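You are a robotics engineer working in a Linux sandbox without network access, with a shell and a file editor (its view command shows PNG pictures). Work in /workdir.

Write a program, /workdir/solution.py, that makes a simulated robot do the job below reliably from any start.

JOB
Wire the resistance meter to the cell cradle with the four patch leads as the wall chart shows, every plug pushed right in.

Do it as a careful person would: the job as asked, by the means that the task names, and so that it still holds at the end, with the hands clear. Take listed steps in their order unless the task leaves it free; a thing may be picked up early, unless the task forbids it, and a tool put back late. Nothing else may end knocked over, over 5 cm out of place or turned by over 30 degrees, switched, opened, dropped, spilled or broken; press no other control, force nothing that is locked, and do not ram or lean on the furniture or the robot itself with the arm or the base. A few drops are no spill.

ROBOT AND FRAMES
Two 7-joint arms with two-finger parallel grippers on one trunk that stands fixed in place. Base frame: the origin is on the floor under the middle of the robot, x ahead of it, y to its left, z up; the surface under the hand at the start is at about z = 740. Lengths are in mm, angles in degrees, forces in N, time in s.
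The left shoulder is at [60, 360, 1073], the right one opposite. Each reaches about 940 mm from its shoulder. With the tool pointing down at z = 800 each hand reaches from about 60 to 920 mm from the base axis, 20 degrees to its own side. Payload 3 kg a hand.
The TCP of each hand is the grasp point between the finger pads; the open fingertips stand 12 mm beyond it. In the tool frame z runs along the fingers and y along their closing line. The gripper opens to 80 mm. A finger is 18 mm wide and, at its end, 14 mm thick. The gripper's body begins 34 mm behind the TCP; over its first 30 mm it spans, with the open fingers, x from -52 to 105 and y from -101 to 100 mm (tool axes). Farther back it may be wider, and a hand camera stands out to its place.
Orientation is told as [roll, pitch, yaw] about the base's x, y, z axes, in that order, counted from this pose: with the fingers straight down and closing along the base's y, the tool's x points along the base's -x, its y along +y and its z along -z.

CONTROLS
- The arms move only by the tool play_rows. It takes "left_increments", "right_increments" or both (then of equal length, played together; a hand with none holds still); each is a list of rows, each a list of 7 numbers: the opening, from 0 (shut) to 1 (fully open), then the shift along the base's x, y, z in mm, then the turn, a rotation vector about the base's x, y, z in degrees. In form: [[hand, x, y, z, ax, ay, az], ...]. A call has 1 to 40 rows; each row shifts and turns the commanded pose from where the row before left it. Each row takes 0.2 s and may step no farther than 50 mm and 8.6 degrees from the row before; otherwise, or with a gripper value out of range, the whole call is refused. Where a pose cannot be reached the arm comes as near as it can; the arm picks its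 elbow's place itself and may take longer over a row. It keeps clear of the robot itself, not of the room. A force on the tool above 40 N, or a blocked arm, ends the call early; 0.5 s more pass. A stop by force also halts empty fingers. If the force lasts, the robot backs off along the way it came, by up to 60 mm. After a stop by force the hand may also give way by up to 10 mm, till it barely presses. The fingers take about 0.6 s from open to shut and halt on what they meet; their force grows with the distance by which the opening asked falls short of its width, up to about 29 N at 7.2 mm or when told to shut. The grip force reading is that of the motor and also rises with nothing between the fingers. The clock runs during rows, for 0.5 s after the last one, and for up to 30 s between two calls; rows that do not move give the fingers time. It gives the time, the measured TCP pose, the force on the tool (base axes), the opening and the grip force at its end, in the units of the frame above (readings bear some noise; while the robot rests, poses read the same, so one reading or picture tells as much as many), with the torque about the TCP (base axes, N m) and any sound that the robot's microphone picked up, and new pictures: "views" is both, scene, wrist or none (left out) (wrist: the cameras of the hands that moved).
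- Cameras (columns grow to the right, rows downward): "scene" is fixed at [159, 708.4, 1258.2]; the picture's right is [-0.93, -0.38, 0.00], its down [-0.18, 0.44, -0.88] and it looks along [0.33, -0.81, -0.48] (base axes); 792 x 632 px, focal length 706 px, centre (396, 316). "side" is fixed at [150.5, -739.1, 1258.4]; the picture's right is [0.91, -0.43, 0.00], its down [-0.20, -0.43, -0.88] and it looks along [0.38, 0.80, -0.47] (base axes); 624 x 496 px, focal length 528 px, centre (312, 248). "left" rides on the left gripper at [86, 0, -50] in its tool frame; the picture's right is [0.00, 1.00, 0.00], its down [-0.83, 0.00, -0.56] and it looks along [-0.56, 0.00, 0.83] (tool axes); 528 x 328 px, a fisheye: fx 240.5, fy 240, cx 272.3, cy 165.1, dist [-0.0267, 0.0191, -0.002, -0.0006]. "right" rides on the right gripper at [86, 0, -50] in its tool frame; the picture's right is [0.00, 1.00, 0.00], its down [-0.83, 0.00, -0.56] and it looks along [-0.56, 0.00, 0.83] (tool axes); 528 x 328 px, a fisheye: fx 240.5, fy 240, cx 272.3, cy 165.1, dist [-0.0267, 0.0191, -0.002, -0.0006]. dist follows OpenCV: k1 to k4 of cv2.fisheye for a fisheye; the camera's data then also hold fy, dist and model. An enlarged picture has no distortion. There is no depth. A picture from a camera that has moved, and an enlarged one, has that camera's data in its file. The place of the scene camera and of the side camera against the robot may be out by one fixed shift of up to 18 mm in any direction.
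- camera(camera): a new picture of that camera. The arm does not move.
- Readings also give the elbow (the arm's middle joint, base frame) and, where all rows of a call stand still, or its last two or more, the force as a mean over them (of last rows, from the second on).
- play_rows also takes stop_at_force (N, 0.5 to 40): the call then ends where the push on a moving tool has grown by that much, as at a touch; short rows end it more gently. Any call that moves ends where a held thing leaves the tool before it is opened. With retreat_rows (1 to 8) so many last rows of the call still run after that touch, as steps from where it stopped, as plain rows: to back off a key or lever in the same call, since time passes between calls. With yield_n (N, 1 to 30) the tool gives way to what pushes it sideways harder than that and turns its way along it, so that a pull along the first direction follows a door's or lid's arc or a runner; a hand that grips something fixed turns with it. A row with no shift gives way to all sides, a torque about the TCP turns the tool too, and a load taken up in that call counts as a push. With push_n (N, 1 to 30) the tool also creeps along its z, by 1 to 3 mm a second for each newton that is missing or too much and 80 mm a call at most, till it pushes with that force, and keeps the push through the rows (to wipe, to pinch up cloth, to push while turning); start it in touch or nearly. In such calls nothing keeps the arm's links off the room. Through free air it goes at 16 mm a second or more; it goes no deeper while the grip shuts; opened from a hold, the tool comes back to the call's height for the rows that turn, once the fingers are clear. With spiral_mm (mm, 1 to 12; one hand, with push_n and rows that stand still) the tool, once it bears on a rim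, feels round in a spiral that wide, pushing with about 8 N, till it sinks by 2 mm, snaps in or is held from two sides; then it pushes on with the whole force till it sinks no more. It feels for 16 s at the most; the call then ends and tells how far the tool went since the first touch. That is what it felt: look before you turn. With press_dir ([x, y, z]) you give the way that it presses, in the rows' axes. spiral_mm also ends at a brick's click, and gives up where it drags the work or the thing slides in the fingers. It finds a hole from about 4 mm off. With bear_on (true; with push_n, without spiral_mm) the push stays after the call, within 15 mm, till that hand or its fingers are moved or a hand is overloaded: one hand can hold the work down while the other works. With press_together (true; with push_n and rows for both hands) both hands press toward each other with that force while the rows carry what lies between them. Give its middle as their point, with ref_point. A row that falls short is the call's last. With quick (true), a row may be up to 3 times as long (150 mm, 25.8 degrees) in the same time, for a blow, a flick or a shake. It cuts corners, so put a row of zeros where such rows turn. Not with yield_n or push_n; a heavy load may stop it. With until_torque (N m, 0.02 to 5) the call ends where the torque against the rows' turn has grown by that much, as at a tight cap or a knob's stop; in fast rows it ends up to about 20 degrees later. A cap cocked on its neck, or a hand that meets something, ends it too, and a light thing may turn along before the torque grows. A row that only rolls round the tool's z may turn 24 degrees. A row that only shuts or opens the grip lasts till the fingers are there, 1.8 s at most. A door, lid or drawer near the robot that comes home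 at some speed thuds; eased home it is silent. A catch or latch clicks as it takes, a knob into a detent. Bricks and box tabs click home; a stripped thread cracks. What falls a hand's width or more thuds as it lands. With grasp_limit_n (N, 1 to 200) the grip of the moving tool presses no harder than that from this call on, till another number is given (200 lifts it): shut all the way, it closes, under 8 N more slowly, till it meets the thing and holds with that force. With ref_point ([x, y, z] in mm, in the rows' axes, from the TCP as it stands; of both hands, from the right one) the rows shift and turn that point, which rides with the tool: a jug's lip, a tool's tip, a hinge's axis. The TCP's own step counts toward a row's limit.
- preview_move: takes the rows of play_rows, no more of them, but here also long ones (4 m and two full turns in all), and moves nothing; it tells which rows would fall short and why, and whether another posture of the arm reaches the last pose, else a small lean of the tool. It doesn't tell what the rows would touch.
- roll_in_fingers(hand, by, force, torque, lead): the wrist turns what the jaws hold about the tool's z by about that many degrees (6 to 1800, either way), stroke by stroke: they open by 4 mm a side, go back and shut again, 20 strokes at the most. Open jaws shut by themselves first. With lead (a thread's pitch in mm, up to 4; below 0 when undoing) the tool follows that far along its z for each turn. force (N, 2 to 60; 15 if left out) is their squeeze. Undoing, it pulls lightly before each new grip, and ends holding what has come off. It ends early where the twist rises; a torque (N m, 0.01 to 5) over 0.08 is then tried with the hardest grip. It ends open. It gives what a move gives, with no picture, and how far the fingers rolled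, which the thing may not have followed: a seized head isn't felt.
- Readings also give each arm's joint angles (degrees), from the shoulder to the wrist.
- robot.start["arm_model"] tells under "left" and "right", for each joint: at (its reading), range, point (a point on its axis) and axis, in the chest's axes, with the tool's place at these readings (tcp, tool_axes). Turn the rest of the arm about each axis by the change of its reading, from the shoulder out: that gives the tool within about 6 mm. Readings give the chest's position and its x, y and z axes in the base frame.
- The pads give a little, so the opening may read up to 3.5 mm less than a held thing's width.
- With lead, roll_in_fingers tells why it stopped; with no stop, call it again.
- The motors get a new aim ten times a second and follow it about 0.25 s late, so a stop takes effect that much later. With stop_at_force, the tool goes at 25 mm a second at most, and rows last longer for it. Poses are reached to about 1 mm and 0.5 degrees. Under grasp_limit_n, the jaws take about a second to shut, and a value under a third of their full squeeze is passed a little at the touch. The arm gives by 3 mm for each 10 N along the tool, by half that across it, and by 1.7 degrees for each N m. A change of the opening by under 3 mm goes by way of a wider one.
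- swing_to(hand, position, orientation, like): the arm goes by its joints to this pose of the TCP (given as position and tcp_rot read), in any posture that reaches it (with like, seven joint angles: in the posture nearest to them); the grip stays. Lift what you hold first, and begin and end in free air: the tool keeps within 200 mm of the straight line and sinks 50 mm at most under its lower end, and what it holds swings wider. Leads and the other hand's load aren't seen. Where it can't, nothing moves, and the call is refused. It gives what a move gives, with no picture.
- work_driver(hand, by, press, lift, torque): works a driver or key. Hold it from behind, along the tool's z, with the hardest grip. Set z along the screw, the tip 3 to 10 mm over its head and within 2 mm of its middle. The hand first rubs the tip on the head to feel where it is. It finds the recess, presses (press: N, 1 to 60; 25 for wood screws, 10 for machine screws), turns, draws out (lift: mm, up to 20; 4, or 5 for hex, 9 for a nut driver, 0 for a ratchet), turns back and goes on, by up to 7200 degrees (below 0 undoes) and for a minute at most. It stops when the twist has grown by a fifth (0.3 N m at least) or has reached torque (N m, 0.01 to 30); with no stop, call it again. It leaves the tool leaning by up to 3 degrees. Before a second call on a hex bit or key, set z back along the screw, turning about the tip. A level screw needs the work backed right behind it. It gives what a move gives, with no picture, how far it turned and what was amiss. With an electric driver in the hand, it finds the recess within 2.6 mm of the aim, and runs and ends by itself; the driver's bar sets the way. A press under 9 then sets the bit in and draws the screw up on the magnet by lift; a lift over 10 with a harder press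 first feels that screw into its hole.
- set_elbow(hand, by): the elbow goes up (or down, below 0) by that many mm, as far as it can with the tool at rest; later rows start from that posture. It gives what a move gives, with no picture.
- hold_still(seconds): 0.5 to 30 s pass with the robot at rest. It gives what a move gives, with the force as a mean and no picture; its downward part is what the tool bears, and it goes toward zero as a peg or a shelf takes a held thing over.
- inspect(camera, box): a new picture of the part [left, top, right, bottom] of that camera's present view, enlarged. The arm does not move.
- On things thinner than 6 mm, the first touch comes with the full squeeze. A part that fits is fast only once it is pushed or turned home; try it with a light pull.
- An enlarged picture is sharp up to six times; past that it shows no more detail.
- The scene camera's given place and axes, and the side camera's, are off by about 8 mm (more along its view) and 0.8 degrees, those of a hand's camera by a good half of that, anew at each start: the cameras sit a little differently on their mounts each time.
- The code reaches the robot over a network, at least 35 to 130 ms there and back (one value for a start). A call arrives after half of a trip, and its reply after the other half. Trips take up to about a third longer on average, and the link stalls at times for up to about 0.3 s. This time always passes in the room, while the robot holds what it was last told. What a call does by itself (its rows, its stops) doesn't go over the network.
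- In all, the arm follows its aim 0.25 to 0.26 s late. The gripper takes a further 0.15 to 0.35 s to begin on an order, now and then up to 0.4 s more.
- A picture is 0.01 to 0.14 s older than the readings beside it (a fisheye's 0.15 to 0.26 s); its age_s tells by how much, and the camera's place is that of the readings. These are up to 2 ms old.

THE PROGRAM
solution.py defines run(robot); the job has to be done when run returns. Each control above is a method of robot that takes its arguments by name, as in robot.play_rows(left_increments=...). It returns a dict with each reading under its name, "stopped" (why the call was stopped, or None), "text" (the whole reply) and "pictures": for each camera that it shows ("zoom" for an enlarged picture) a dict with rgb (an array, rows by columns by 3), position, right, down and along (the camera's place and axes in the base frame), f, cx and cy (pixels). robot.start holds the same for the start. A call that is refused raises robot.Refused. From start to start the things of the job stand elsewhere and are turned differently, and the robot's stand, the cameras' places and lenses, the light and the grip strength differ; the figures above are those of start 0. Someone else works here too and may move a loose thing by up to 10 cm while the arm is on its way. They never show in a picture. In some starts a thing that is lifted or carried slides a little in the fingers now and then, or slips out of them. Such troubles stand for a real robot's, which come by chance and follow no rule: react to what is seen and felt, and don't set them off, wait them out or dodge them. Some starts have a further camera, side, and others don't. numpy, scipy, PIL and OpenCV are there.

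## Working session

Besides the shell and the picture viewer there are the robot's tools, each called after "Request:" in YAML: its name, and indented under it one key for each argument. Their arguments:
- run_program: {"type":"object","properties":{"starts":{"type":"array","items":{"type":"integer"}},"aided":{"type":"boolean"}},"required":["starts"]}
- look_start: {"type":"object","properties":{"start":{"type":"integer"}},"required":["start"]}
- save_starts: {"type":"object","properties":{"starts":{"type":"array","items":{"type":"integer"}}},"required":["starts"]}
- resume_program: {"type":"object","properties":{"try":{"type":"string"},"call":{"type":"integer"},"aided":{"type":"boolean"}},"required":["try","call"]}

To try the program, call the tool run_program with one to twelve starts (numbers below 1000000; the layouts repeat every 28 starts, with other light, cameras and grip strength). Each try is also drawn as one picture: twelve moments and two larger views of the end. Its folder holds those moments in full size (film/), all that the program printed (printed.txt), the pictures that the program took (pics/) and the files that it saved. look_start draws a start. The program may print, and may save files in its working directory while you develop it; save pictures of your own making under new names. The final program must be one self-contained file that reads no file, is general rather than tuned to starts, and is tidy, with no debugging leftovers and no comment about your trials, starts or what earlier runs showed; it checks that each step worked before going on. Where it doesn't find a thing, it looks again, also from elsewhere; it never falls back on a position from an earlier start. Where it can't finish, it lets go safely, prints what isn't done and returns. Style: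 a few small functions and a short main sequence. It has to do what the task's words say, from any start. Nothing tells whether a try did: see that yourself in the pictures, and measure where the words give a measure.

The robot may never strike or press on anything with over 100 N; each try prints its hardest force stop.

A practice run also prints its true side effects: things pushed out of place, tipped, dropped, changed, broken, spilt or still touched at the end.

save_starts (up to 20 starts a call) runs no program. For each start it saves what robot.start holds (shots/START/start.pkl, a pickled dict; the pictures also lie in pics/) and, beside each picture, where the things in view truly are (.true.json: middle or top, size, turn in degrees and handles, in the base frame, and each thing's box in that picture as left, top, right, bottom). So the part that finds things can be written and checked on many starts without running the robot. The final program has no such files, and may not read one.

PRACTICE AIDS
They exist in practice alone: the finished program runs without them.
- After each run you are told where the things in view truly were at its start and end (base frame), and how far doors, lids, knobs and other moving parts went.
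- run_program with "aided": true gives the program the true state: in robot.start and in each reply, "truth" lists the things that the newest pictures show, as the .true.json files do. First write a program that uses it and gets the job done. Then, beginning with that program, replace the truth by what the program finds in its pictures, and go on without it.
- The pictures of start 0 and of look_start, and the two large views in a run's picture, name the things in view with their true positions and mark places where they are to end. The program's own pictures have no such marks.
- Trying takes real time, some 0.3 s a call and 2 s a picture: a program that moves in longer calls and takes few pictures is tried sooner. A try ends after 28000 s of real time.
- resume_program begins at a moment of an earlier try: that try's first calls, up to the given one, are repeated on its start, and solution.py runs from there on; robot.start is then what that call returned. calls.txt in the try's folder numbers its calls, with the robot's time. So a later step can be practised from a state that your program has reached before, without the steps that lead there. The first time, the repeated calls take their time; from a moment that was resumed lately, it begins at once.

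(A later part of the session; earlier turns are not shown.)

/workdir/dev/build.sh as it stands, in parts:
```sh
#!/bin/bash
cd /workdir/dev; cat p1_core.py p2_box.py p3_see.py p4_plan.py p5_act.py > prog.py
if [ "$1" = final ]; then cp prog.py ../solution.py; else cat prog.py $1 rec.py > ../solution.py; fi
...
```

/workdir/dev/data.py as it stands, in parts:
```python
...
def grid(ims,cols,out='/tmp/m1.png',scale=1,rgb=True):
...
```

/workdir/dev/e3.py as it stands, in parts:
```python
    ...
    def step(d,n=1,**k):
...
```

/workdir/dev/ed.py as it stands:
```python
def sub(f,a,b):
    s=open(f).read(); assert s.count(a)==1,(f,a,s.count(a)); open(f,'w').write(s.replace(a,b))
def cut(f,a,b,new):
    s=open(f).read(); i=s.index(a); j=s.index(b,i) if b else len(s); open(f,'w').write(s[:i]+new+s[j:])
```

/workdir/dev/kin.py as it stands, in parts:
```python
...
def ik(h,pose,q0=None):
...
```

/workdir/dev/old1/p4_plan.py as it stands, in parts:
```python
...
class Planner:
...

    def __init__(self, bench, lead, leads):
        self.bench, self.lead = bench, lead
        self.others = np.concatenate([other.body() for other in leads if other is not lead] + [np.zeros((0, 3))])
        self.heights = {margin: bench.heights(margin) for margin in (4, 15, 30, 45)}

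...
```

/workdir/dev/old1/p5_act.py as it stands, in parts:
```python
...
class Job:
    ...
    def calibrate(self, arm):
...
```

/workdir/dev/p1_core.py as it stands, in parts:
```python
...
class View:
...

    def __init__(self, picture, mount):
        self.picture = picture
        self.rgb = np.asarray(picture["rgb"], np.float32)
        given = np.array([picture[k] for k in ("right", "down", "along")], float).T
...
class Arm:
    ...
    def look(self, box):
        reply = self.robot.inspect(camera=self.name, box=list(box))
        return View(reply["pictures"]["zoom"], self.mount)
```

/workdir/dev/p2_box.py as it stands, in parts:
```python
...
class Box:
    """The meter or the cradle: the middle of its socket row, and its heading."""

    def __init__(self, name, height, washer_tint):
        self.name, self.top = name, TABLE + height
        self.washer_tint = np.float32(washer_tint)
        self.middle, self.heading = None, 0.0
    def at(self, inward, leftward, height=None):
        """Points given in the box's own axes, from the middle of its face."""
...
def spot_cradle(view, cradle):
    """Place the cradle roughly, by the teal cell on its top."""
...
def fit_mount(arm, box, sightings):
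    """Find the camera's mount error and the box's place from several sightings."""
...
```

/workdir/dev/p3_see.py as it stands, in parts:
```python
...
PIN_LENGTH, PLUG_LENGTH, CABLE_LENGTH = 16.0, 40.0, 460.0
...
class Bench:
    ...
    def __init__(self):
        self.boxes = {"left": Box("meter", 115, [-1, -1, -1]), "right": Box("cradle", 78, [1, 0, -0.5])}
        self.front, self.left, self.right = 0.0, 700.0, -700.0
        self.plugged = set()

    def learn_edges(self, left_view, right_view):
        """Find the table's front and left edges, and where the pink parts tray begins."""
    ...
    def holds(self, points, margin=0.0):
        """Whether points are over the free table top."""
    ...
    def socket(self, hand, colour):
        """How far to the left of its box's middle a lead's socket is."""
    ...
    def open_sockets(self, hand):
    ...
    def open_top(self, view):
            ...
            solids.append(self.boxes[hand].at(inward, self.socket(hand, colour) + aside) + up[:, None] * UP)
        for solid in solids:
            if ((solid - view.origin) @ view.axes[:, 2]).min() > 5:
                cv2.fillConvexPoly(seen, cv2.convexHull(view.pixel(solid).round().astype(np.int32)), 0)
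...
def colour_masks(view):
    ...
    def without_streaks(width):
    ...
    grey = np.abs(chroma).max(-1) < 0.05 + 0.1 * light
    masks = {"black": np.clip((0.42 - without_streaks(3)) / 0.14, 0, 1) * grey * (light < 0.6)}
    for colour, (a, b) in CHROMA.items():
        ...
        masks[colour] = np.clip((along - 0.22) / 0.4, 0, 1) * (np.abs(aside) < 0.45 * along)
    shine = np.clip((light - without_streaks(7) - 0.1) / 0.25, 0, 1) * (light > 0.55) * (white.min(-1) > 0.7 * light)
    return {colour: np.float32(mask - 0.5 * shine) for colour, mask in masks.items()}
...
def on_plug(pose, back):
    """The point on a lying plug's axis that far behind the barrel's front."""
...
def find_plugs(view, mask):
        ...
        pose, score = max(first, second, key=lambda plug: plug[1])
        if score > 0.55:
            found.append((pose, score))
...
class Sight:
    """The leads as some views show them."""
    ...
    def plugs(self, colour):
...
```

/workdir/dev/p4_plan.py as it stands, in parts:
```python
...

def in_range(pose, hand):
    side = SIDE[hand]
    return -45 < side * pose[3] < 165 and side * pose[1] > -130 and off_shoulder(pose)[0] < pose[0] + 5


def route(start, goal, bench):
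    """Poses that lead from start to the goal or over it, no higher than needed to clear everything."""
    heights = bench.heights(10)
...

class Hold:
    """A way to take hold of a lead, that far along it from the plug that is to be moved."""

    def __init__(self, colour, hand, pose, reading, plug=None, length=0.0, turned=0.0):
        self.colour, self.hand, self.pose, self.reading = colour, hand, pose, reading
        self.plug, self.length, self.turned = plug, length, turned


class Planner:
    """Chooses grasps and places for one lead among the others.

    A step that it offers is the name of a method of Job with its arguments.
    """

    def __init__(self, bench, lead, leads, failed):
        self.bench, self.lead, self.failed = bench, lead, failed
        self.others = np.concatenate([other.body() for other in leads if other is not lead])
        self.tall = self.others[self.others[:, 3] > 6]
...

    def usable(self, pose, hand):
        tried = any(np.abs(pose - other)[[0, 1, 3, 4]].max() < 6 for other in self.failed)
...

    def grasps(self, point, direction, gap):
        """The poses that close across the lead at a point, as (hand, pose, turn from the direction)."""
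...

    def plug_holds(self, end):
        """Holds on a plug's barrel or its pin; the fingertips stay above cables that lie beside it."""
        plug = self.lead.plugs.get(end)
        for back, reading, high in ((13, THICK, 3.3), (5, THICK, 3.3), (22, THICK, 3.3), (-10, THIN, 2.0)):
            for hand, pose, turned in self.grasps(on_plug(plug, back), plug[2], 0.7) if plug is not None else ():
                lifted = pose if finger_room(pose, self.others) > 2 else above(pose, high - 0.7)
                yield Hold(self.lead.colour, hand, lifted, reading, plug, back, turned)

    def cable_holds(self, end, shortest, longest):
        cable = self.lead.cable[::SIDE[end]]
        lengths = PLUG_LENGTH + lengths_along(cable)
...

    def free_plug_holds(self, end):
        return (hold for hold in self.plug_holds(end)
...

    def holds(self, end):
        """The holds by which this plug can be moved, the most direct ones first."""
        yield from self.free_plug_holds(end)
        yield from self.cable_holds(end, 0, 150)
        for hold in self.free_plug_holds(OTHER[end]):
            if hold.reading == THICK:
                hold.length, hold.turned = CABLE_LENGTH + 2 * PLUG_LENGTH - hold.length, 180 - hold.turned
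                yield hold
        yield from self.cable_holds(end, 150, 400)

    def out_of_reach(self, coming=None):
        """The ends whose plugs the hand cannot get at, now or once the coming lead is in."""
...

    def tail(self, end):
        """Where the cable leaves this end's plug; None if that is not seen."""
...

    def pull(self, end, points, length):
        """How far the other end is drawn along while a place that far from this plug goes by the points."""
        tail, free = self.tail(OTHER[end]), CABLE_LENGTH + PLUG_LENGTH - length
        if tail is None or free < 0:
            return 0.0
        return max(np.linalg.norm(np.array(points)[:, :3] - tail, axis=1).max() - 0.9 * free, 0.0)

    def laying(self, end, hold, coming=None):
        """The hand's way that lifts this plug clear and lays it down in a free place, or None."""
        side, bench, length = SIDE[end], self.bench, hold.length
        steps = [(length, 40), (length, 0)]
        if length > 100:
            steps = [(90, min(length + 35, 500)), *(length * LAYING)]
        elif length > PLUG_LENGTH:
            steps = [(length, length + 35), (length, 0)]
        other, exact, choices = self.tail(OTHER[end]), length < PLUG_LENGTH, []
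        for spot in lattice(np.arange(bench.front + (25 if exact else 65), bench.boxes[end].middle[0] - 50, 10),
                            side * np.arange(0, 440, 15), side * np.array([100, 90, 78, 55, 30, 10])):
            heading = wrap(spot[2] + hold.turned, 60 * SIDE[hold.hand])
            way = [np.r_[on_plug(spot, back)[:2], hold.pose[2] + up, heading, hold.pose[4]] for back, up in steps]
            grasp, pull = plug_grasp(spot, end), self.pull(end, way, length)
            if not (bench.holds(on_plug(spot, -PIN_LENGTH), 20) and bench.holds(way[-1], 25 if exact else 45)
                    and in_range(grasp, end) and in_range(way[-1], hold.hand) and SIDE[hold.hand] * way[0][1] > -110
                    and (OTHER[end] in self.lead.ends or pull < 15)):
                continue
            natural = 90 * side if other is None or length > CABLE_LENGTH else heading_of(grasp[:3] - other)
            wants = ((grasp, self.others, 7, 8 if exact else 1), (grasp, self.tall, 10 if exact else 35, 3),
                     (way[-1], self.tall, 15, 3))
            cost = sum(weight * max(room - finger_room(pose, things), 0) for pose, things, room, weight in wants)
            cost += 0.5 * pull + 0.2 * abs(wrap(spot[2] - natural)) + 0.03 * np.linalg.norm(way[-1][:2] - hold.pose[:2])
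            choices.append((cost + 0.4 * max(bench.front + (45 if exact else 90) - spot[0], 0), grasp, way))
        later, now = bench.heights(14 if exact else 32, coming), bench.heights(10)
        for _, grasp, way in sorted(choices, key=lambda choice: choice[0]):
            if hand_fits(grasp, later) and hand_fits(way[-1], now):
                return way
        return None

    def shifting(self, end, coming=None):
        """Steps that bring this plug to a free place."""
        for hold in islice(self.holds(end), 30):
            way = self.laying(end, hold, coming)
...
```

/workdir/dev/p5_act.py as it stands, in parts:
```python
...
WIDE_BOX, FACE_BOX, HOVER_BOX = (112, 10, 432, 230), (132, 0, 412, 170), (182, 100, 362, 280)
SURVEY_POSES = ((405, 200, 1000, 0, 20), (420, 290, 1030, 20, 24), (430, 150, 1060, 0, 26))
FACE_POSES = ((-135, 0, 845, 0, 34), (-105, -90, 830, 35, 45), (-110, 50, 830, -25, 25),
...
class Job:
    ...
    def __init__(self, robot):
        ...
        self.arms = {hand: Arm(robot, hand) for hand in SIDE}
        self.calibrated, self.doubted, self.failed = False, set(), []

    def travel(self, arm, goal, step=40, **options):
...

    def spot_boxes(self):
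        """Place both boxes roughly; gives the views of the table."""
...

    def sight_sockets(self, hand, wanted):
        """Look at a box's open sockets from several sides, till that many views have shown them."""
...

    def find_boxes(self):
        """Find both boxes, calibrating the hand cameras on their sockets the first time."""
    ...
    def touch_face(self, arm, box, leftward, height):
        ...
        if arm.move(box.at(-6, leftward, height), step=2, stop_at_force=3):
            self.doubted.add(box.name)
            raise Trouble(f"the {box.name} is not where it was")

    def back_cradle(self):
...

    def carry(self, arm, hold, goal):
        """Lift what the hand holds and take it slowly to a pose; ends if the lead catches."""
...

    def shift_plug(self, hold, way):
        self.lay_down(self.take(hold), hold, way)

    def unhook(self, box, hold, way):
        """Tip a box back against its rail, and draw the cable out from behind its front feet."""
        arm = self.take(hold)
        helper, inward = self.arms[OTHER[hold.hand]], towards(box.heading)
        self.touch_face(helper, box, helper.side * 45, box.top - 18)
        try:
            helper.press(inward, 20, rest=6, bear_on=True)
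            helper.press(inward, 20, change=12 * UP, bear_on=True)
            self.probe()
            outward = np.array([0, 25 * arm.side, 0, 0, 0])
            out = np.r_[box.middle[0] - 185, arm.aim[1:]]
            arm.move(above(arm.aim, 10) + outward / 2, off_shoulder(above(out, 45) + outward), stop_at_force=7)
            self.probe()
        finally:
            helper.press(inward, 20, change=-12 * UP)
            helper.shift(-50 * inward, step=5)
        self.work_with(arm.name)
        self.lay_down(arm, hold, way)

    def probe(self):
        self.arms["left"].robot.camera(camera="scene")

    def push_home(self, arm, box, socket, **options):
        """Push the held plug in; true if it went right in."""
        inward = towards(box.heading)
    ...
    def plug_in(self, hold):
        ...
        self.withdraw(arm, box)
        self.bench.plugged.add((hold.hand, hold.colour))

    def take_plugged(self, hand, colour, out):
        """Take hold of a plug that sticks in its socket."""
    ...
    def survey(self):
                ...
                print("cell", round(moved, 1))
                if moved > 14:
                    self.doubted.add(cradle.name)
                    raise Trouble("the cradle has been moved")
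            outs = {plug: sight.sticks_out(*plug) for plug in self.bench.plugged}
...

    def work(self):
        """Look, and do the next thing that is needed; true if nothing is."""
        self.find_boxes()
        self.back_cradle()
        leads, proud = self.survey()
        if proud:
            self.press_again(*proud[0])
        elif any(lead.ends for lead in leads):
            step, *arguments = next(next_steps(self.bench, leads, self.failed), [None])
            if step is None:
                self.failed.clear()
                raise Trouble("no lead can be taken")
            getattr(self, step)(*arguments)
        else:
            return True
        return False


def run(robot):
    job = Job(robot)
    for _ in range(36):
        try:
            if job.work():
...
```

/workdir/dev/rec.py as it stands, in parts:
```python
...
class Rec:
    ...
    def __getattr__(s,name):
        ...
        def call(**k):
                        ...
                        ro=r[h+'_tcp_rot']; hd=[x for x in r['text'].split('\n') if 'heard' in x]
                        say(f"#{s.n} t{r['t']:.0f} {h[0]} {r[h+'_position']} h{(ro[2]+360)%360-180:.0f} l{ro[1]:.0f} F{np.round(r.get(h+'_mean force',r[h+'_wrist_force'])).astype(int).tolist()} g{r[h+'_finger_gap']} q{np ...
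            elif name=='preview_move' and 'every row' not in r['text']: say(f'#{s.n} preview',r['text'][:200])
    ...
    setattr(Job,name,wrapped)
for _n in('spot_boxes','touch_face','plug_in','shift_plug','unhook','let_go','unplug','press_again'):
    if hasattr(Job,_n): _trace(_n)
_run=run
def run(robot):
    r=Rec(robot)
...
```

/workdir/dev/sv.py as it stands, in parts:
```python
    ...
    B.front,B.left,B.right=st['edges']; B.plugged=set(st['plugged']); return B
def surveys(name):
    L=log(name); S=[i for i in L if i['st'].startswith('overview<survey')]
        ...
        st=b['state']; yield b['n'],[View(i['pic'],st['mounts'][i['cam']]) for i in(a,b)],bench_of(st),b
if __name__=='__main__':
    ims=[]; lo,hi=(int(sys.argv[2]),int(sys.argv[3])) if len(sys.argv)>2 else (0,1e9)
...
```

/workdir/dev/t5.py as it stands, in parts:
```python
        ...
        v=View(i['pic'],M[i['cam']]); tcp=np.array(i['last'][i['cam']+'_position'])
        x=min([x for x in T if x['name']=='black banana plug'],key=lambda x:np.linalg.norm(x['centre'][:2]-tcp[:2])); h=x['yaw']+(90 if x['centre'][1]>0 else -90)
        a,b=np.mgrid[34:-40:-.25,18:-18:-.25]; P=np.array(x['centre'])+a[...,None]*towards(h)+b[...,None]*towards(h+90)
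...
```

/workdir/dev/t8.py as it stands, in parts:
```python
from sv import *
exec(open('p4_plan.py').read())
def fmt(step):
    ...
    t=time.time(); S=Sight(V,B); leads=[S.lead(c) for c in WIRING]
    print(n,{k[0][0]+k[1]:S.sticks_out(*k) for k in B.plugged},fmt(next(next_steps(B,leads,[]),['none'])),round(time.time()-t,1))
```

```bash
cd /workdir/dev; python3 - <<'E'
from ed import *
f='p4_plan.py'
cut(f,'def in_range(','def route(','''def in_range(pose, hand):
    side = SIDE[hand]
    wrist = pose[:3] - 210 * tool_axes(*pose[3:])[:, 2] - [60, 360 * side, 1073]
    return -45 < side * pose[3] < 165 and side * pose[1] > -180 and np.linalg.norm(wrist) < 770


''')
cut(f,'class Hold:','class Planner:','''class Hold:
    """A way to take hold of a lead, that far along it from the plug that is to be moved."""

    def __init__(self, colour, hand, pose, reading, plug=None, length=0.0, turned=0.0):
        self.colour, self.hand, self.pose, self.reading = colour, hand, pose, reading
        self.plug, self.length, self.turned = plug, length, turned

    def kind(self):
        return self.colour, self.hand, self.length > PLUG_LENGTH, self.length > CABLE_LENGTH


''')
sub(f,'''    def __init__(self, bench, lead, leads, failed):
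        self.bench, self.lead, self.failed = bench, lead, failed
''','''    def __init__(self, bench, lead, leads):
        self.bench, self.lead = bench, lead
''')
cut(f,'    def usable(','    def grasps(','''    def usable(self, pose, hand, heights=None):
        return (in_range(pose, hand) and SIDE[hand] * pose[1] > -130 and off_shoulder(pose)[0] < pose[0] + 5
                and self.bench.holds(pose, 3) and hand_fits(pose, self.heights if heights is None else heights))

    def untried(self, hold):
        missed = any(np.abs(hold.pose - pose)[[0, 1, 3, 4]].max() < 6 for pose in self.bench.missed)
        return not missed and self.bench.shifted.count(hold.kind()) < 2

    def out_of_reach(self, coming=None):
        """The ends whose plugs the hand cannot get at for plugging in, now or once the coming lead is in."""
        heights = self.bench.heights(4, coming) if coming else None
        return [end for end in self.lead.ends
                if end not in self.lead.plugs or not self.usable(plug_grasp(self.lead.plugs[end], end), end, heights)]

    def ready(self):
        """The ends whose plugs can be taken for plugging in as they lie."""
        return [end for end in self.lead.ends if end not in self.out_of_reach()
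                and finger_room(plug_grasp(self.lead.plugs[end], end), self.others) > 0.5]

''')
cut(f,'    def plug_holds(','    def cable_holds(','''    def plug_holds(self, end):
        """Holds on a plug's barrel or its pin; the fingertips stay above cables that lie beside it."""
        plug = self.lead.plugs.get(end)
        for back, reading, high in ((13, THICK, 3.3), (5, THICK, 3.3), (22, THICK, 3.3), (-10, THIN, 2.0)):
            for hand, pose, turned in self.grasps(on_plug(plug, back), plug[2], 0.7) if plug is not None else ():
                if finger_room(pose, self.tall) > 1 and finger_room(pose, self.others, 2) > 0:
                    lifted = pose if finger_room(pose, self.others) > 2 else above(pose, high - 0.7)
                    yield Hold(self.lead.colour, hand, lifted, reading, plug, back, turned)

''')
cut(f,'    def free_plug_holds(','    def tail(','''    def holds(self, end):
        """The holds by which this plug can be moved, the most direct ones first."""
        yield from self.plug_holds(end)
        yield from self.cable_holds(end, 0, 150)
        for hold in self.plug_holds(OTHER[end]):
            if hold.reading == THICK:
                hold.length, hold.turned = CABLE_LENGTH + 2 * PLUG_LENGTH - hold.length, 180 - hold.turned
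                yield hold
        yield from self.cable_holds(end, 150, 400)

''')
cut(f,'    def pull(',None,'''    def pull(self, end, points, length):
        """How far the other end is drawn along while a place that far from this plug goes by the points.

        Below zero, it is the slack that is left.
        """
        tail, free = self.tail(OTHER[end]), CABLE_LENGTH + PLUG_LENGTH - length
        if tail is None or free < 0:
            return 0.0
        return np.linalg.norm(np.array(points)[:, :3] - tail, axis=1).max() - 0.93 * free

    def laying(self, end, hold, stretch, coming=None):
        """The hand's way that lifts this plug clear and lays it down in a free place, or None."""
        side, bench, length = SIDE[end], self.bench, hold.length
        steps = [(length, 40), (length, 0)]
        if length > 100:
            steps = [(90, min(length + 35, 500)), *(length * LAYING * [stretch, 1])]
        elif length > PLUG_LENGTH:
            steps = [(length, length + 35), (length, 0)]
        other, exact, choices = self.tail(OTHER[end]), length < PLUG_LENGTH, []
        loose = OTHER[end] in self.lead.ends
        for spot in lattice(np.arange(bench.front + (25 if exact else 65), bench.boxes[end].middle[0] - 50, 10),
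                            side * np.arange(0, 440, 15), side * np.array([100, 90, 78, 55, 30, 10])):
            heading = wrap(spot[2] + hold.turned, 60 * SIDE[hold.hand])
            way = [np.r_[on_plug(spot, back)[:2], hold.pose[2] + up, heading, hold.pose[4]] for back, up in steps]
            grasp, pull = plug_grasp(spot, end), self.pull(end, way, length)
            if not (bench.holds(on_plug(spot, -PIN_LENGTH), 20) and bench.holds(way[-1], 25 if exact else 38)
                    and (loose or pull < 0)):
                continue
            natural = 90 * side if other is None or length > CABLE_LENGTH else heading_of(grasp[:3] - other)
            wants = ((grasp, self.others, 7, 8 if exact else 1), (grasp, self.tall, 10 if exact else 35, 3),
                     (way[-1], self.tall, 15, 3))
            cost = sum(weight * max(room - finger_room(pose, things), 0) for pose, things, room, weight in wants)
            cost += max(0.6 * pull, -0.15 * pull * loose) + 0.2 * abs(wrap(spot[2] - natural))
            cost += 0.03 * np.linalg.norm(way[-1][:2] - hold.pose[:2])
            choices.append((cost + 0.4 * max(bench.front + (45 if exact else 90) - spot[0], 0), grasp, way))
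        later, now = bench.heights(14 if exact else 32, coming), bench.heights(10)
        for _, grasp, way in sorted(choices, key=lambda choice: choice[0]):
            if in_range(way[0], hold.hand) and self.usable(grasp, end, later) and self.usable(way[-1], hold.hand, now):
                return way
        return None

    def shifting(self, end, coming=None):
        """Steps that bring this plug to a free place."""
        for hold in islice(filter(self.untried, self.holds(end)), 12):
            way = self.laying(end, hold, 1.0, coming) or self.laying(end, hold, 0.9, coming)
            if way:
                yield "shift_plug", hold, way

    def unhooking(self):
        """Steps that free the cable from behind a box's feet."""
        for box in self.bench.boxes.values():
            end = hooked_hand(self.lead, box)
            for _, hold, way in self.shifting(end) if end else ():
                if hold.hand == end and hold.length < 150:
                    yield "unhook", box, hold, way

    def plugging(self):
        """Steps towards plugging this lead in; the end that drags the other least goes first."""
        def drag(end):
            before = self.bench.boxes[end].at(-110, self.bench.socket(end, self.lead.colour))
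            return self.pull(end, [before], GRIP_BACK)

        for end in sorted(self.lead.ends, key=drag):
            if end in self.ready():
                plug = self.lead.plugs[end]
                hold = Hold(self.lead.colour, end, plug_grasp(plug, end), THICK, plug)
                if not any(np.abs(hold.pose - pose).max() < 6 for pose in self.bench.missed):
                    yield "plug_in", hold
            yield from self.shifting(end)


def next_steps(bench, leads):
    """What could be done next, the best first."""
    planners = [Planner(bench, lead, leads) for lead in leads if lead.ends]
    for planner in planners:
        yield from planner.unhooking()
    for planner in planners:
        if len(planner.lead.ends) == 1:
            yield from planner.plugging()
            if planner.out_of_reach():
                yield "unplug", OTHER[planner.lead.ends[0]], planner.lead.colour
    shifts = [next(planner.shifting(end), None) for planner in planners for end in planner.out_of_reach()]
    yield from sorted(filter(None, shifts), key=lambda step: -step[1].length)
    covered = {planner: [(other, end) for other in planners if other is not planner
                         for end in other.out_of_reach(planner.lead.colour)] for planner in planners}
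    for planner in sorted(planners, key=lambda p: 9 * len(p.out_of_reach()) + len(covered[p]) - len(p.ready())):
        for other, end in covered[planner]:
            yield from other.shifting(end, planner.lead.colour)
        yield from planner.plugging()
''')
f='p3_see.py'
sub(f,'''        self.plugged = set()
''','''        self.plugged = set()
        self.missed, self.shifted = [], []  # the grasps that failed and the holds used since a plug last went in
''')
f='p5_act.py'
sub(f,'''        self.calibrated, self.doubted, self.failed = False, set(), []
''','''        self.calibrated, self.doubted, self.pushes = False, set(), 0
''')
cut(f,'    def spot_boxes(','    def sight_sockets(','''    def spot_cradle(self):
        """Place the cradle roughly; gives the views of the table."""
        for attempt in range(3):
            views = self.overview(attempt)
            if any(spot_cradle(view, self.bench.boxes["right"]) for view in views[::-1]):
                return views
        raise Trouble("the cell cradle is not to be seen")

    def spot_meter(self):
        """Place the meter roughly; it is looked for to the left of the cradle."""
        (meter, cradle), arm = self.bench.boxes.values(), self.arms["left"]
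        for leftward in (250, 150, 350):
            arm.move([max(cradle.middle[0] - 130, 345), cradle.middle[1] + leftward, 900, 0, LEAN])
            if spot_meter(arm.look(FACE_BOX), meter):
                return
        raise Trouble("the meter is not to be seen")

''')
cut(f,'    def find_boxes(','    def carry(','''    def calibrate(self):
        """Find both boxes, calibrating the hand cameras on their sockets, and the table's edges."""
        views = self.spot_cradle()
        self.spot_meter()
        for hand, box in self.bench.boxes.items():
            if fit_mount(self.arms[hand], box, self.sight_sockets(hand, 5)) > 1.5:
                raise Trouble(f"the {box.name} moved while it was looked at")
        self.bench.learn_edges(*(View(view.picture, arm.mount) for view, arm in zip(views, self.arms.values())))
        self.calibrated = True

    def find_again(self):
        """Find the boxes that may have moved."""
        for hand, box in self.bench.boxes.items():
            if box in self.doubted and hand == "right":
                self.spot_cradle()
            if box in self.doubted and len(self.bench.open_sockets(hand)):
                self.sight_sockets(hand, 2)
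            self.doubted.discard(box)

    def touch(self, arm, box, inward, leftward, height):
        """Set the shut fingertips against the front of a box, which may move from then on."""
        arm.opening = 0
        self.doubted.add(box)
        self.travel(arm, np.r_[box.at(inward - 40, leftward, height), box.heading, LEAN])
        if arm.move(box.at(inward - 6, leftward, height), step=2, stop_at_force=3):
            raise Trouble(f"the {box.name} is not where it was")

    def back_cradle(self):
        """Slide the cradle back to the rail that the meter stands against, so that it cannot give way."""
        meter, cradle = self.bench.boxes.values()
        inward = towards(meter.heading)
        left, right = np.maximum((meter.middle - cradle.at(0, [90, -90])) @ inward, 0)
        if max(left, right) < 5 or self.pushes == 3 or len(self.bench.open_sockets("right")) < 4:
            return False
        self.pushes += 1
        arm = self.work_with("right")
        self.touch(arm, cradle, 0, 70 * (left - right) / (left + right), TABLE + 42)
        for _ in range(12):
            before = arm.pose[:3]
            arm.press(inward, 20, rest=8)
            if (arm.pose[:3] - before) @ inward < 0.7:
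                break
        arm.shift(-45 * inward, step=15)
        return True

    def take(self, hold):
        """Look closely at the place of a hold, go down on it and close the fingers."""
        arm, pose = self.work_with(hold.hand), hold.pose
        self.bench.missed.append(pose)
        arm.opening = 60
        self.travel(arm, above(pose, 55))
        if hold.plug is not None and pose[4] >= 0:
            near = [plug for plug in Sight([arm.look(HOVER_BOX)], self.bench).plugs(hold.colour)
                    if np.linalg.norm(plug[:2] - hold.plug[:2]) < 10 and abs(wrap(plug[2] - hold.plug[2])) < 15]
            if not near:
                raise Trouble(f"the {hold.colour} plug is not where it was")
            back = (hold.plug[:2] - pose[:2]) @ towards(hold.plug[2])[:2]
            pose = np.r_[on_plug(near[0], back)[:2], pose[2], pose[3] + wrap(near[0][2] - hold.plug[2]), pose[4]]
        arm.opening = OPENING
        if arm.settle(above(pose, 15)):
            arm.shift([0, 0, pose[2] - arm.pose[2]], step=2.5, stop_at_force=5)
        if arm.pose[2] > pose[2] + 3.5:
            raise Trouble(f"the fingers were stopped above the {hold.colour} lead")
        if not hold.reading[0] < arm.grip(0) < hold.reading[1]:
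            raise Trouble(f"the fingers closed to {arm.read('finger_gap')} mm on the {hold.colour} lead")
        self.bench.missed.pop()
        arm.taken_at = pose
        return arm

''')
cut(f,'    def shift_plug(','    def push_home(','''    def shift_plug(self, hold, way):
        arm = self.take(hold)
        self.bench.shifted.append(hold.kind())
        self.lay_down(arm, hold, way)

    def unhook(self, box, hold, way):
        """Tip a box back against its rail, and draw the cable out from behind its front feet."""
        arm, helper, inward = self.take(hold), self.arms[OTHER[hold.hand]], towards(box.heading)
        self.bench.shifted.append(hold.kind())
        self.carry(arm, hold, np.r_[above(arm.aim, 55)[:4], 0])
        self.touch(helper, box, box.lever, 49 * helper.side, TABLE + 105)
        rest = helper.aim
        freed = helper.shift(22 * inward + 15 * UP, step=3, stop_at_force=30)
        self.probe()
        freed = freed and arm.move(off_shoulder(np.r_[box.middle[0] - 200, arm.aim[1:]]), stop_at_force=6)
        self.probe()
        helper.move(rest, step=2)
        helper.shift(-50 * inward, step=15)
        self.work_with(arm.name)
        if not freed:
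            raise Trouble(f"the {hold.colour} lead is caught under the {box.name}")
        self.lay_down(arm, hold, way)

    def probe(self):
        self.arms["left"].robot.inspect(camera="scene", box=[300, 200, 792, 632])

''')
sub(f,'''            self.doubted.add(box.name)
            raise Trouble(f"the {box.name} is not where it was")
        socket''','''            self.doubted.add(box)
            raise Trouble(f"the {box.name} is not where it was")
        socket''')
sub(f,'''        self.bench.plugged.add((hold.hand, hold.colour))
''','''        self.bench.plugged.add((hold.hand, hold.colour))
        self.bench.missed, self.bench.shifted = [], []
''')
sub(f,'''                if moved > 14:
                    self.doubted.add(cradle.name)
''','''                if moved > 9:
                    self.doubted.add(self.bench.boxes["right"])
''')
cut(f,'    def work(self)','def run(','''    def work(self):
        """Look, and do the next thing that is needed; true if nothing is."""
        if not self.calibrated:
            self.calibrate()
        self.find_again()
        if self.back_cradle():
            return False
        leads, proud = self.survey()
        if proud:
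            self.press_again(*proud[0])
        elif any(lead.ends for lead in leads):
            step, *arguments = next(next_steps(self.bench, leads), [None])
            if step is None:
                self.bench.missed, self.bench.shifted = [], []
                raise Trouble("no lead can be taken")
            getattr(self, step)(*arguments)
        else:
            return True
        return False


''')
sub(f,'range(36)','range(44)')
f='p2_box.py'
sub(f,'''    def __init__(self, name, height, washer_tint):
        self.name, self.top = name, TABLE + height
''','''    def __init__(self, name, height, lever, washer_tint):
        self.name, self.top = name, TABLE + height
        self.lever = lever  # how far behind the face a finger meets the box's highest part
''')
sub('p3_see.py','Box("meter", 115, [-1, -1, -1]), "right": Box("cradle", 78, [1, 0, -0.5])','Box("meter", 115, 0, [-1, -1, -1]), "right": Box("cradle", 78, 35, [1, 0, -0.5])')
sub('rec.py',"('spot_boxes','touch_face',","('touch',")
sub('rec.py',"""('STOP '+r['stopped'][:50]) if r['stopped'] else '')""","""('STOP '+r['stopped'].split('):')[-1].replace('the force on the tool','F')[:60]) if r['stopped'] else '')""")
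sub('rec.py',""" q{np.round(r[h+'_joint angles']).astype(int).tolist()} """,""" q{np.round(r[h+'_joint angles']).astype(int).tolist()} e{r[h+'_elbow'][2]:.0f} """)
sub('t8.py','next_steps(B,leads,[])','next_steps(B,leads)')
E
./build.sh; python3 t8.py 019_start2 48 71 266; python3 t8.py 019_start0 40 60 79 97 119 175;  python3 t8.py 019_start5 40 69 89 107 165; python3 t8.py 019_start8 76 144
```

```text
48 {} shift_plug hold(blue,right,[415, -305, 755, -92, 15],s=527) [346, 150, 1255, -90, 15]..[346, -292, 755, -90, 15] 2.3
71 {'rblue': np.float64(2.0)} unplug right blue 2.1
266 {'lred': np.float64(0.5), 'lblack': np.float64(-6.0), 'rred': np.float64(0.5), 'rblack': np.float64(-1.5), 'ryellow': np.float64(1.0), 'lyellow': np.float64(0.0), 'rblue': np.float64(2.0)} unplug right blue 1.4
40 {} shift_plug hold(blue,left,[466, 297, 755, 92, 15],s=527) [375, -90, 1255, 90, 15]..[375, 352, 755, 90, 15] 4.0
60 {} shift_plug hold(red,left,[342, 276, 755, 100, 15],s=527) [385, -165, 1255, 90, 15]..[385, 277, 755, 90, 15] 3.8
79 {} shift_plug hold(black,left,[458, 197, 755, 88, -15],s=13) [372, 163, 795, 10, -15]..[372, 163, 755, 10, -15] 2.7
97 {} shift_plug hold(black,left,[458, 197, 755, 88, -15],s=13) [367, 152, 795, 100, -15]..[367, 152, 755, 100, -15] 2.3
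119 {'lblue': np.float64(1.5)} shift_plug hold(blue,right,[383, -22, 753, -81, 15],s=150) [375, -90, 938, -90, 15]..[375, -29, 753, -90, 15] 1.7
175 {'lblue': np.float64(2.5), 'rblue': np.float64(1.0)} shift_plug hold(black,right,[443, -334, 755, -86, 15],s=-10) [454, -305, 795, -30, 15]..[454, -305, 755, -30, 15] 2.2
40 {} shift_plug hold(red,left,[470, 276, 755, 88, 15],s=527) [337, -45, 1255, 90, 15]..[337, 397, 755, 90, 15] 3.7
69 {} shift_plug hold(red,left,[470, 276, 755, 88, 15],s=527) [337, -165, 1255, 90, 15]..[337, 277, 755, 90, 15] 3.3
89 {} shift_plug hold(black,right,[429, -346, 755, -88, 15],s=13) [349, -302, 795, -100, 15]..[349, -302, 755, -100, 15] 2.3
107 {} shift_plug hold(black,right,[429, -346, 755, -88, 15],s=13) [349, -302, 795, -100, 15]..[349, -302, 755, -100, 15] 3.0
165 {} shift_plug hold(black,right,[264, -33, 757, -92, 15],s=13) [357, -302, 797, -90, 15]..[357, -302, 757, -90, 15] 1.7
76 {} unhook cradle hold(blue,right,[491, -297, 755, -102, 15],s=-10) [316, -235, 795, -90, 15]..[316, -235, 755, -90, 15] 1.9
144 {} unhook cradle hold(blue,right,[488, -301, 755, -102, 15],s=-10) [316, -235, 795, -90, 15]..[316, -235, 755, -90, 15] 1.7
```

```bash
cd /workdir/dev; for s in 0 2 5; do grep '>> outs' ../runs/019_start$s/log.txt | tail -1 | sed 's/np.float64//g'; done; python3 - <<'E'
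from t8 import *
ims=[]
for run,k in (('019_start5',165),('019_start2',266)):
  for n,V,B,i in surveys(run):
    if n!=k: continue
    S=Sight(V,B)
    for v,m,s in zip(V,S.masks,S.seen):
        print(run,B.front,[(np.round(p).tolist(),round(float(sc),2)) for p,sc in find_plugs(v,m['black']*s)])
    v,m,s=(V[1],S.masks[1],S.seen[1]) if k==165 else (V[0],S.masks[0],S.seen[0])
    ims+=[v.rgb,np.dstack([np.clip(m['black'],0,1)*255]*3)*(0.5+0.5*s[...,None])]
grid(ims,2,scale=.8); print('ok')
E
```

```text
>> outs {('left', 'yellow'): (1.5), ('right', 'yellow'): (0.5), ('left', 'blue'): (2.5), ('left', 'black'): (-0.5), ('right', 'black'): (-2.0), ('right', 'blue'): (0.5), ('left', 'red'): (1.0), ('right', 'red'): (0.5)}
>> outs {('right', 'red'): (1.0), ('left', 'black'): (-6.0), ('left', 'red'): (1.0), ('right', 'yellow'): (1.0), ('right', 'black'): (-1.0), ('left', 'yellow'): (0.5)}
>> outs {('right', 'blue'): (-0.5), ('right', 'yellow'): (-0.5), ('left', 'blue'): (1.0), ('left', 'yellow'): (0.0), ('right', 'red'): (-1.0), ('right', 'black'): (-3.5), ('left', 'red'): (0.0), ('left', 'black'): (-1.0)}
019_start5 252.0 [([362.0, 189.0, 88.0], 0.9)]
019_start5 252.0 [([264.0, -46.0, -92.0], 0.66)]
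019_start2 251.0 []
019_start2 251.0 []
ok
```

View /tmp/m1.png

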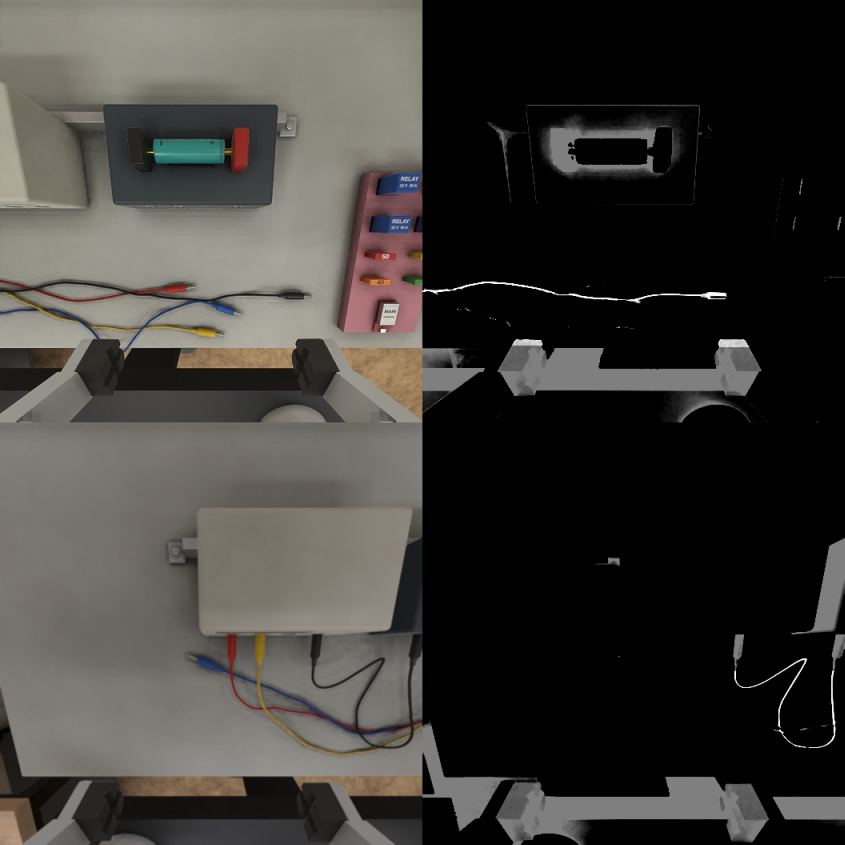

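```bash
cd /workdir/dev; cat > ev.py <<'E'
# plug detection against truth: ev.py run...
from t8 import *
def check(run,verbose=True):
    bad=[];errs=[];low=[]
    for n,V,B,i in surveys(run):
        if not i['truth']: continue
        S=Sight(V,B); T=[t for j in log_cache[run] if j['n'] in(n,n-1) for t in j['truth']]
        for c in WIRING:
            tr={tuple(t['centre']) for t in T if t['name']==c+' banana plug'}; loose=[]
            for p in tr:
                if p[2]<770 and all(np.linalg.norm(np.subtract(p,q))>3 for q in loose): loose.append(np.array(p))
            found=[plug for view,masks,seen in zip(S.views,S.masks,S.seen) for plug in find_plugs(view,masks[c]*seen)]
            for p in loose:
                d=[(np.linalg.norm(on_plug(f,12)[:2]-p[:2]),s) for f,s in found]; ok=[x for x in d if x[0]<9]
                if not ok: bad.append((run,n,c,'miss',p.tolist()))
                else: errs.append(max(ok,key=lambda x:x[1])[0]); low.append((round(float(max(x[1] for x in ok)),2),c,n))
            for f,s in found:
                if all(np.linalg.norm(on_plug(f,12)[:2]-p[:2])>=9 for p in loose): bad.append((run,n,c,'false',np.round(f).tolist(),round(float(s),2)))
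    print(run,len(errs),'err',np.round(np.percentile(errs,[50,95,100]),1),sorted(low)[:4],len(bad))
    for b in bad[:12]: print('  ',b[1:])
log_cache={}
for r in sys.argv[1:]: log_cache={r:log(r)}; check(r)
E
(python3 ev.py 019_start0 019_start2 & python3 ev.py 019_start5 011_start0; wait); python3 - <<'E'
from t8 import *
ims=[]
for run,k,P in (('019_start5',165,[346,-339,746]),('019_start5',40,[427,-347,746]),('019_start0',213,[394,-338,746]),('019_start2',266,[474,66,785]),('019_start5',427,[474,-126,785])):
  for n,V,B,i in surveys(run):
    if n!=k: continue
    v=V[1] if P[1]<0 else V[0]; x,y=v.pixel(np.array(P,float)).astype(int); w=whitened(v); m=colour_masks(v)['black']; sl=np.s_[y-30:y+30,x-35:x+35]
    ims+=[cv2.resize(np.vstack([w[sl]*200,np.dstack([m[sl]*170+85]*3)]),None,fx=4,fy=4,interpolation=cv2.INTER_NEAREST)]
    print(np.round(w[y-7:y+8,x].max(-1),2))
grid(ims,5); print('ok')
E
```

```text
019_start0 112 err [1.4 2.7 3.4] [(0.72, 'red', 314), (0.78, 'black', 292), (0.79, 'black', 233), (0.79, 'black', 253)] 11
   (40, 'blue', 'false', [470.0, 266.0, -80.0], 0.6)
   (79, 'red', 'false', [451.0, 409.0, -95.0], 0.63)
   (119, 'red', 'false', [417.0, 225.0, -118.0], 0.56)
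   (175, 'black', 'false', [459.0, 169.0, -86.0], 0.56)
   (193, 'black', 'false', [458.0, 170.0, -89.0], 0.6)
   (193, 'blue', 'false', [367.0, -133.0, -56.0], 0.55)
   (233, 'black', 'false', [404.0, -249.0, 76.0], 0.56)
   (292, 'red', 'false', [452.0, 219.0, -78.0], 0.58)
   (335, 'red', 'false', [389.0, -237.0, 93.0], 0.61)
   (357, 'red', 'false', [391.0, -236.0, 92.0], 0.63)
   (376, 'red', 'false', [391.0, -236.0, 93.0], 0.61)
019_start2 93 err [1.  2.3 2.8] [(0.71, 'black', 92), (0.74, 'black', 48), (0.74, 'black', 71), (0.79, 'red', 192)] 17
   (132, 'red', 'false', [390.0, -152.0, 66.0], 0.61)
   (205, 'red', 'false', [381.0, -149.0, 84.0], 0.62)
   (223, 'blue', 'false', [456.0, 181.0, -64.0], 0.59)
   (244, 'blue', 'false', [455.0, 183.0, -64.0], 0.66)
   (266, 'blue', 'false', [439.0, 182.0, -104.0], 0.63)
   (302, 'blue', 'false', [446.0, 193.0, -104.0], 0.63)
   (350, 'blue', 'false', [437.0, 193.0, -124.0], 0.62)
   (364, 'blue', 'false', [323.0, -231.0, 134.0], 0.57)
   (385, 'blue', 'false', [443.0, 190.0, -105.0], 0.63)
   (411, 'blue', 'false', [323.0, -231.0, 134.0], 0.57)
   (424, 'blue', 'false', [442.0, 185.0, -106.0], 0.62)
   (496, 'blue', 'false', [439.0, 192.0, -125.0], 0.61)
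019_start5 132 err [1.3 3.1 3.8] [(0.7, 'black', 145), (0.72, 'black', 52), (0.72, 'black', 117), (0.75, 'black', 40)] 59
   (40, 'black', 'false', [264.0, 5.0, 92.0], 0.59)
   (40, 'yellow', 'false', [377.0, 276.0, -100.0], 0.56)
   (52, 'black', 'false', [264.0, -399.0, -90.0], 0.62)
   (52, 'black', 'false', [264.0, 2.0, 88.0], 0.59)
   (52, 'blue', 'false', [402.0, -246.0, 114.0], 0.62)
   (69, 'black', 'false', [265.0, -347.0, 90.0], 0.59)
   (69, 'black', 'false', [264.0, -46.0, -92.0], 0.63)
   (89, 'black', 'false', [265.0, -349.0, 90.0], 0.58)
   (89, 'black', 'false', [262.0, -48.0, -95.0], 0.65)
   (89, 'black', 'false', [265.0, 1.0, 90.0], 0.6)
   (89, 'red', 'false', [364.0, -137.0, -86.0], 0.61)
   (89, 'red', 'false', [331.0, 326.0, -100.0], 0.55)
011_start0 154 err [1.7 3.1 9. ] [(0.56, 'black', 435), (0.56, 'black', 596), (0.62, 'black', 360), (0.68, 'black', 512)] 153
   (40, 'blue', 'false', [471.0, 266.0, -80.0], 0.6)
   (130, 'black', 'false', [437.0, 273.0, -80.0], 0.62)
   (130, 'yellow', 'false', [348.0, -302.0, 102.0], 0.57)
   (149, 'blue', 'false', [384.0, -163.0, -175.0], 0.62)
   (203, 'yellow', 'false', [381.0, -202.0, -170.0], 0.57)
   (203, 'red', 'false', [447.0, -187.0, 144.0], 0.63)
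   (226, 'yellow', 'false', [380.0, -203.0, -171.0], 0.57)
   (226, 'red', 'false', [451.0, -182.0, 126.0], 0.63)
   (313, 'red', 'false', [446.0, -186.0, 144.0], 0.64)
   (334, 'yellow', 'false', [386.0, -205.0, -174.0], 0.62)
   (334, 'red', 'false', [446.0, -187.0, 144.0], 0.65)
   (381, 'black', 'false', [372.0, -133.0, -76.0], 0.62)
[0.16 0.23 0.25 0.28 0.42 0.55 0.42 0.2  0.71 1.03 0.9  0.95 1.01 1.02 1.05]
[0.6  0.53 0.21 0.2  0.23 0.25 0.37 0.49 0.51 0.3  0.2  0.65 0.95 0.86 0.88]
[0.56 0.41 0.4  0.43 0.24 0.18 0.22 0.24 0.31 0.4  0.5  0.3  0.32 0.76 0.93]
[0.17 0.2  0.21 0.21 0.2  0.2  0.19 0.23 0.23 0.23 0.24 0.24 0.25 0.25 0.25]
[0.4  0.41 0.41 0.43 0.41 0.42 0.42 0.43 0.43 0.43 0.43 0.43 0.43 0.41 0.42]
ok
```

View /tmp/m1.png

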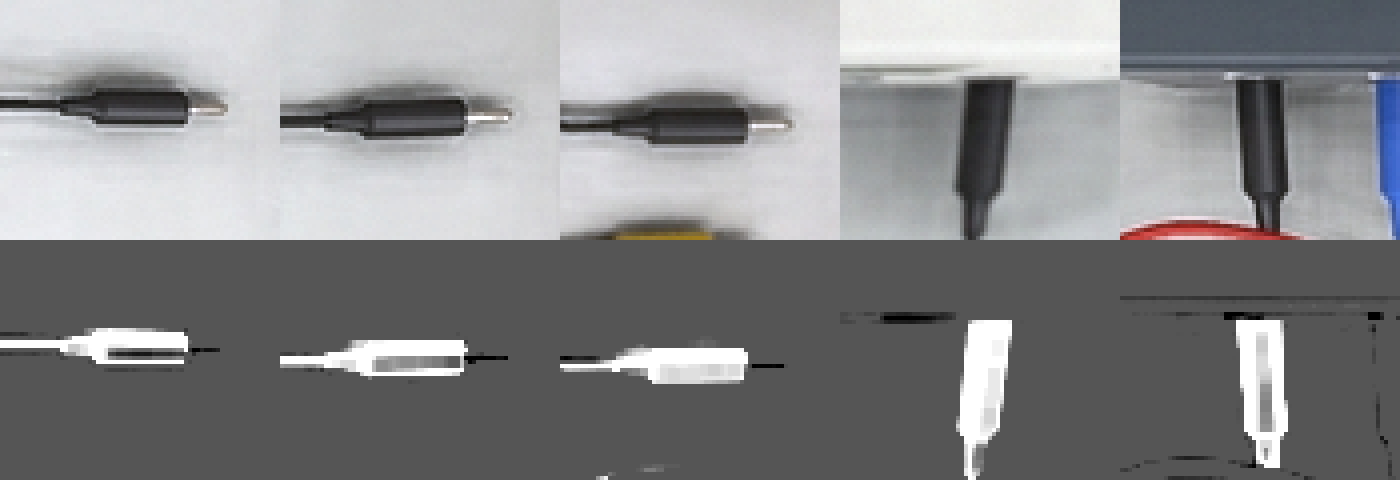

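```bash
cd /workdir/dev; python3 - <<'E'
from ed import *
f='p3_see.py'
sub(f,'np.clip((0.42 - without_streaks(3)) / 0.14, 0, 1) * grey * (light < 0.6)','np.clip((0.42 - without_streaks(6)) / 0.14, 0, 1) * grey * (light < 0.62)')
sub(f,'(light > 0.55) * (white','(light > 0.62) * (white')
sub(f,'if score > 0.55:','if score > 0.66:')
sub(f,'''        for solid in solids:
''','''        for solid in solids + view.fingertips:
''')
f='p1_core.py'
sub(f,'''    def __init__(self, picture, mount):
        self.picture = picture
''','''    def __init__(self, picture, mount, fingertips=()):
        self.picture, self.fingertips = picture, list(fingertips)
''')
sub(f,'''        reply = self.robot.inspect(camera=self.name, box=list(box))
        return View(reply["pictures"]["zoom"], self.mount)
''','''        reply = self.robot.inspect(camera=self.name, box=list(box))
        tip = lattice([-11, 11], self.opening / 2 + np.array([-2, 18]), [-12, 14])
        fingertips = [self.pose[:3] + tip * [1, side, 1] @ tool_axes(*self.pose[3:]).T for side in (1, -1)]
        return View(reply["pictures"]["zoom"], self.mount, fingertips)
''')
sub('p5_act.py','((405, 200, 1000, 0, 20), (420, 290, 1030, 20, 24), (430, 150, 1060, 0, 26))','((405, 200, 1000, 0, 14), (420, 290, 1030, 20, 16), (430, 150, 1060, 0, 14))')
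cut('sv.py','def surveys(','if __name__','''def view_of(i,st):
    h=i['cam']; l=i['last']; ro=l[h+'_tcp_rot']; tip=lattice([-11,11],l[h+'_finger_gap']/2+np.array([-2,18]),[-12,14])
    return View(i['pic'],st['mounts'][h],[np.array(l[h+'_position'])+tip*[1,s,1]@tool_axes(ro[2]+180,ro[1]).T for s in(1,-1)])
def surveys(name):
    L=log(name); S=[i for i in L if i['st'].startswith('overview<survey')]
    for a,b in zip(S[::2],S[1::2]):
        st=b['state']; yield b['n'],[view_of(i,st) for i in(a,b)],bench_of(st),b
''')
sub('ev.py',"            for f,s in found:\n                if all(np.linalg.norm(on_plug(f,12)[:2]-p[:2])>=9","            for f,s in found:\n                if all(np.linalg.norm(on_plug(f,14)[:2]-p[:2])>=20")
sub('ev.py',"    print(run,len(errs)","    print({k[0][0]+k[1]:float(S.sticks_out(*k) or 0) for k in B.plugged})\n    print(run,len(errs)")
E
(python3 ev.py 019_start0 019_start2 & python3 ev.py 019_start5 011_start0; wait); python3 -c "
from kin import *
for p in ((405, 200, 1000, 0, 14), (420, 290, 1030, 20, 16), (430, 150, 1060, 0, 14)): print(ik('left',np.array(p,float)))"
```

```text
{'lblue': 2.5, 'ryellow': 0.5, 'rblack': -2.0, 'lred': 1.0, 'rblue': 0.5, 'lyellow': 1.5, 'rred': 0.5, 'lblack': -0.5}
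019_start0 112 err [1.4 2.7 3.4] [(0.72, 'red', 314), (0.84, 'blue', 60), (0.84, 'blue', 79), (0.84, 'blue', 97)] 0
{'ryellow': 1.0, 'lyellow': 0.5, 'rblack': -1.0, 'lred': 1.0, 'lblack': -5.0, 'rred': 1.0}
019_start2 93 err [1.  2.2 2.8] [(0.73, 'black', 92), (0.75, 'black', 48), (0.75, 'black', 71), (0.79, 'red', 192)] 0
{'rblack': -4.0, 'lblack': -1.0, 'rblue': -0.5, 'rred': -1.0, 'lblue': 1.0, 'lred': 0.0, 'ryellow': -0.5, 'lyellow': 0.0}
019_start5 133 err [1.3 3.1 3.8] [(0.82, 'red', 145), (0.82, 'red', 165), (0.83, 'blue', 137), (0.84, 'blue', 40)] 0
{'ryellow': 6.0, 'lyellow': 0.0, 'rblue': 0.0, 'lblue': 0.0}
011_start0 151 err [1.7 3.1 8.9] [(0.67, 'blue', 479), (0.69, 'black', 512), (0.7, 'black', 360), (0.7, 'black', 406)] 101
   (402, 'red', 'miss', [294.0, 460.0, 6.0])
   (402, 'red', 'miss', [333.0, 394.0, 6.0])
   (406, 'red', 'miss', [294.0, 460.0, 6.0])
   (406, 'red', 'miss', [333.0, 394.0, 6.0])
   (410, 'red', 'miss', [294.0, 460.0, 6.0])
   (410, 'red', 'miss', [333.0, 394.0, 6.0])
   (431, 'black', 'miss', [359.0, -129.0, 746.0])
   (431, 'red', 'miss', [294.0, 460.0, 6.0])
   (431, 'red', 'miss', [333.0, 394.0, 6.0])
   (435, 'black', 'miss', [359.0, -129.0, 746.0])
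   (435, 'blue', 'miss', [383.0, -87.0, 747.0])
   (435, 'red', 'miss', [294.0, 460.0, 6.0])
(array([   7,  -32,   22,  163,    9,   34, -159]), 0.0)
(array([   0,  -38,   15,  164,    1,   40, -148]), 0.0)
(array([   8,  -29,   23,  151,    6,   44, -154]), 0.0)
```

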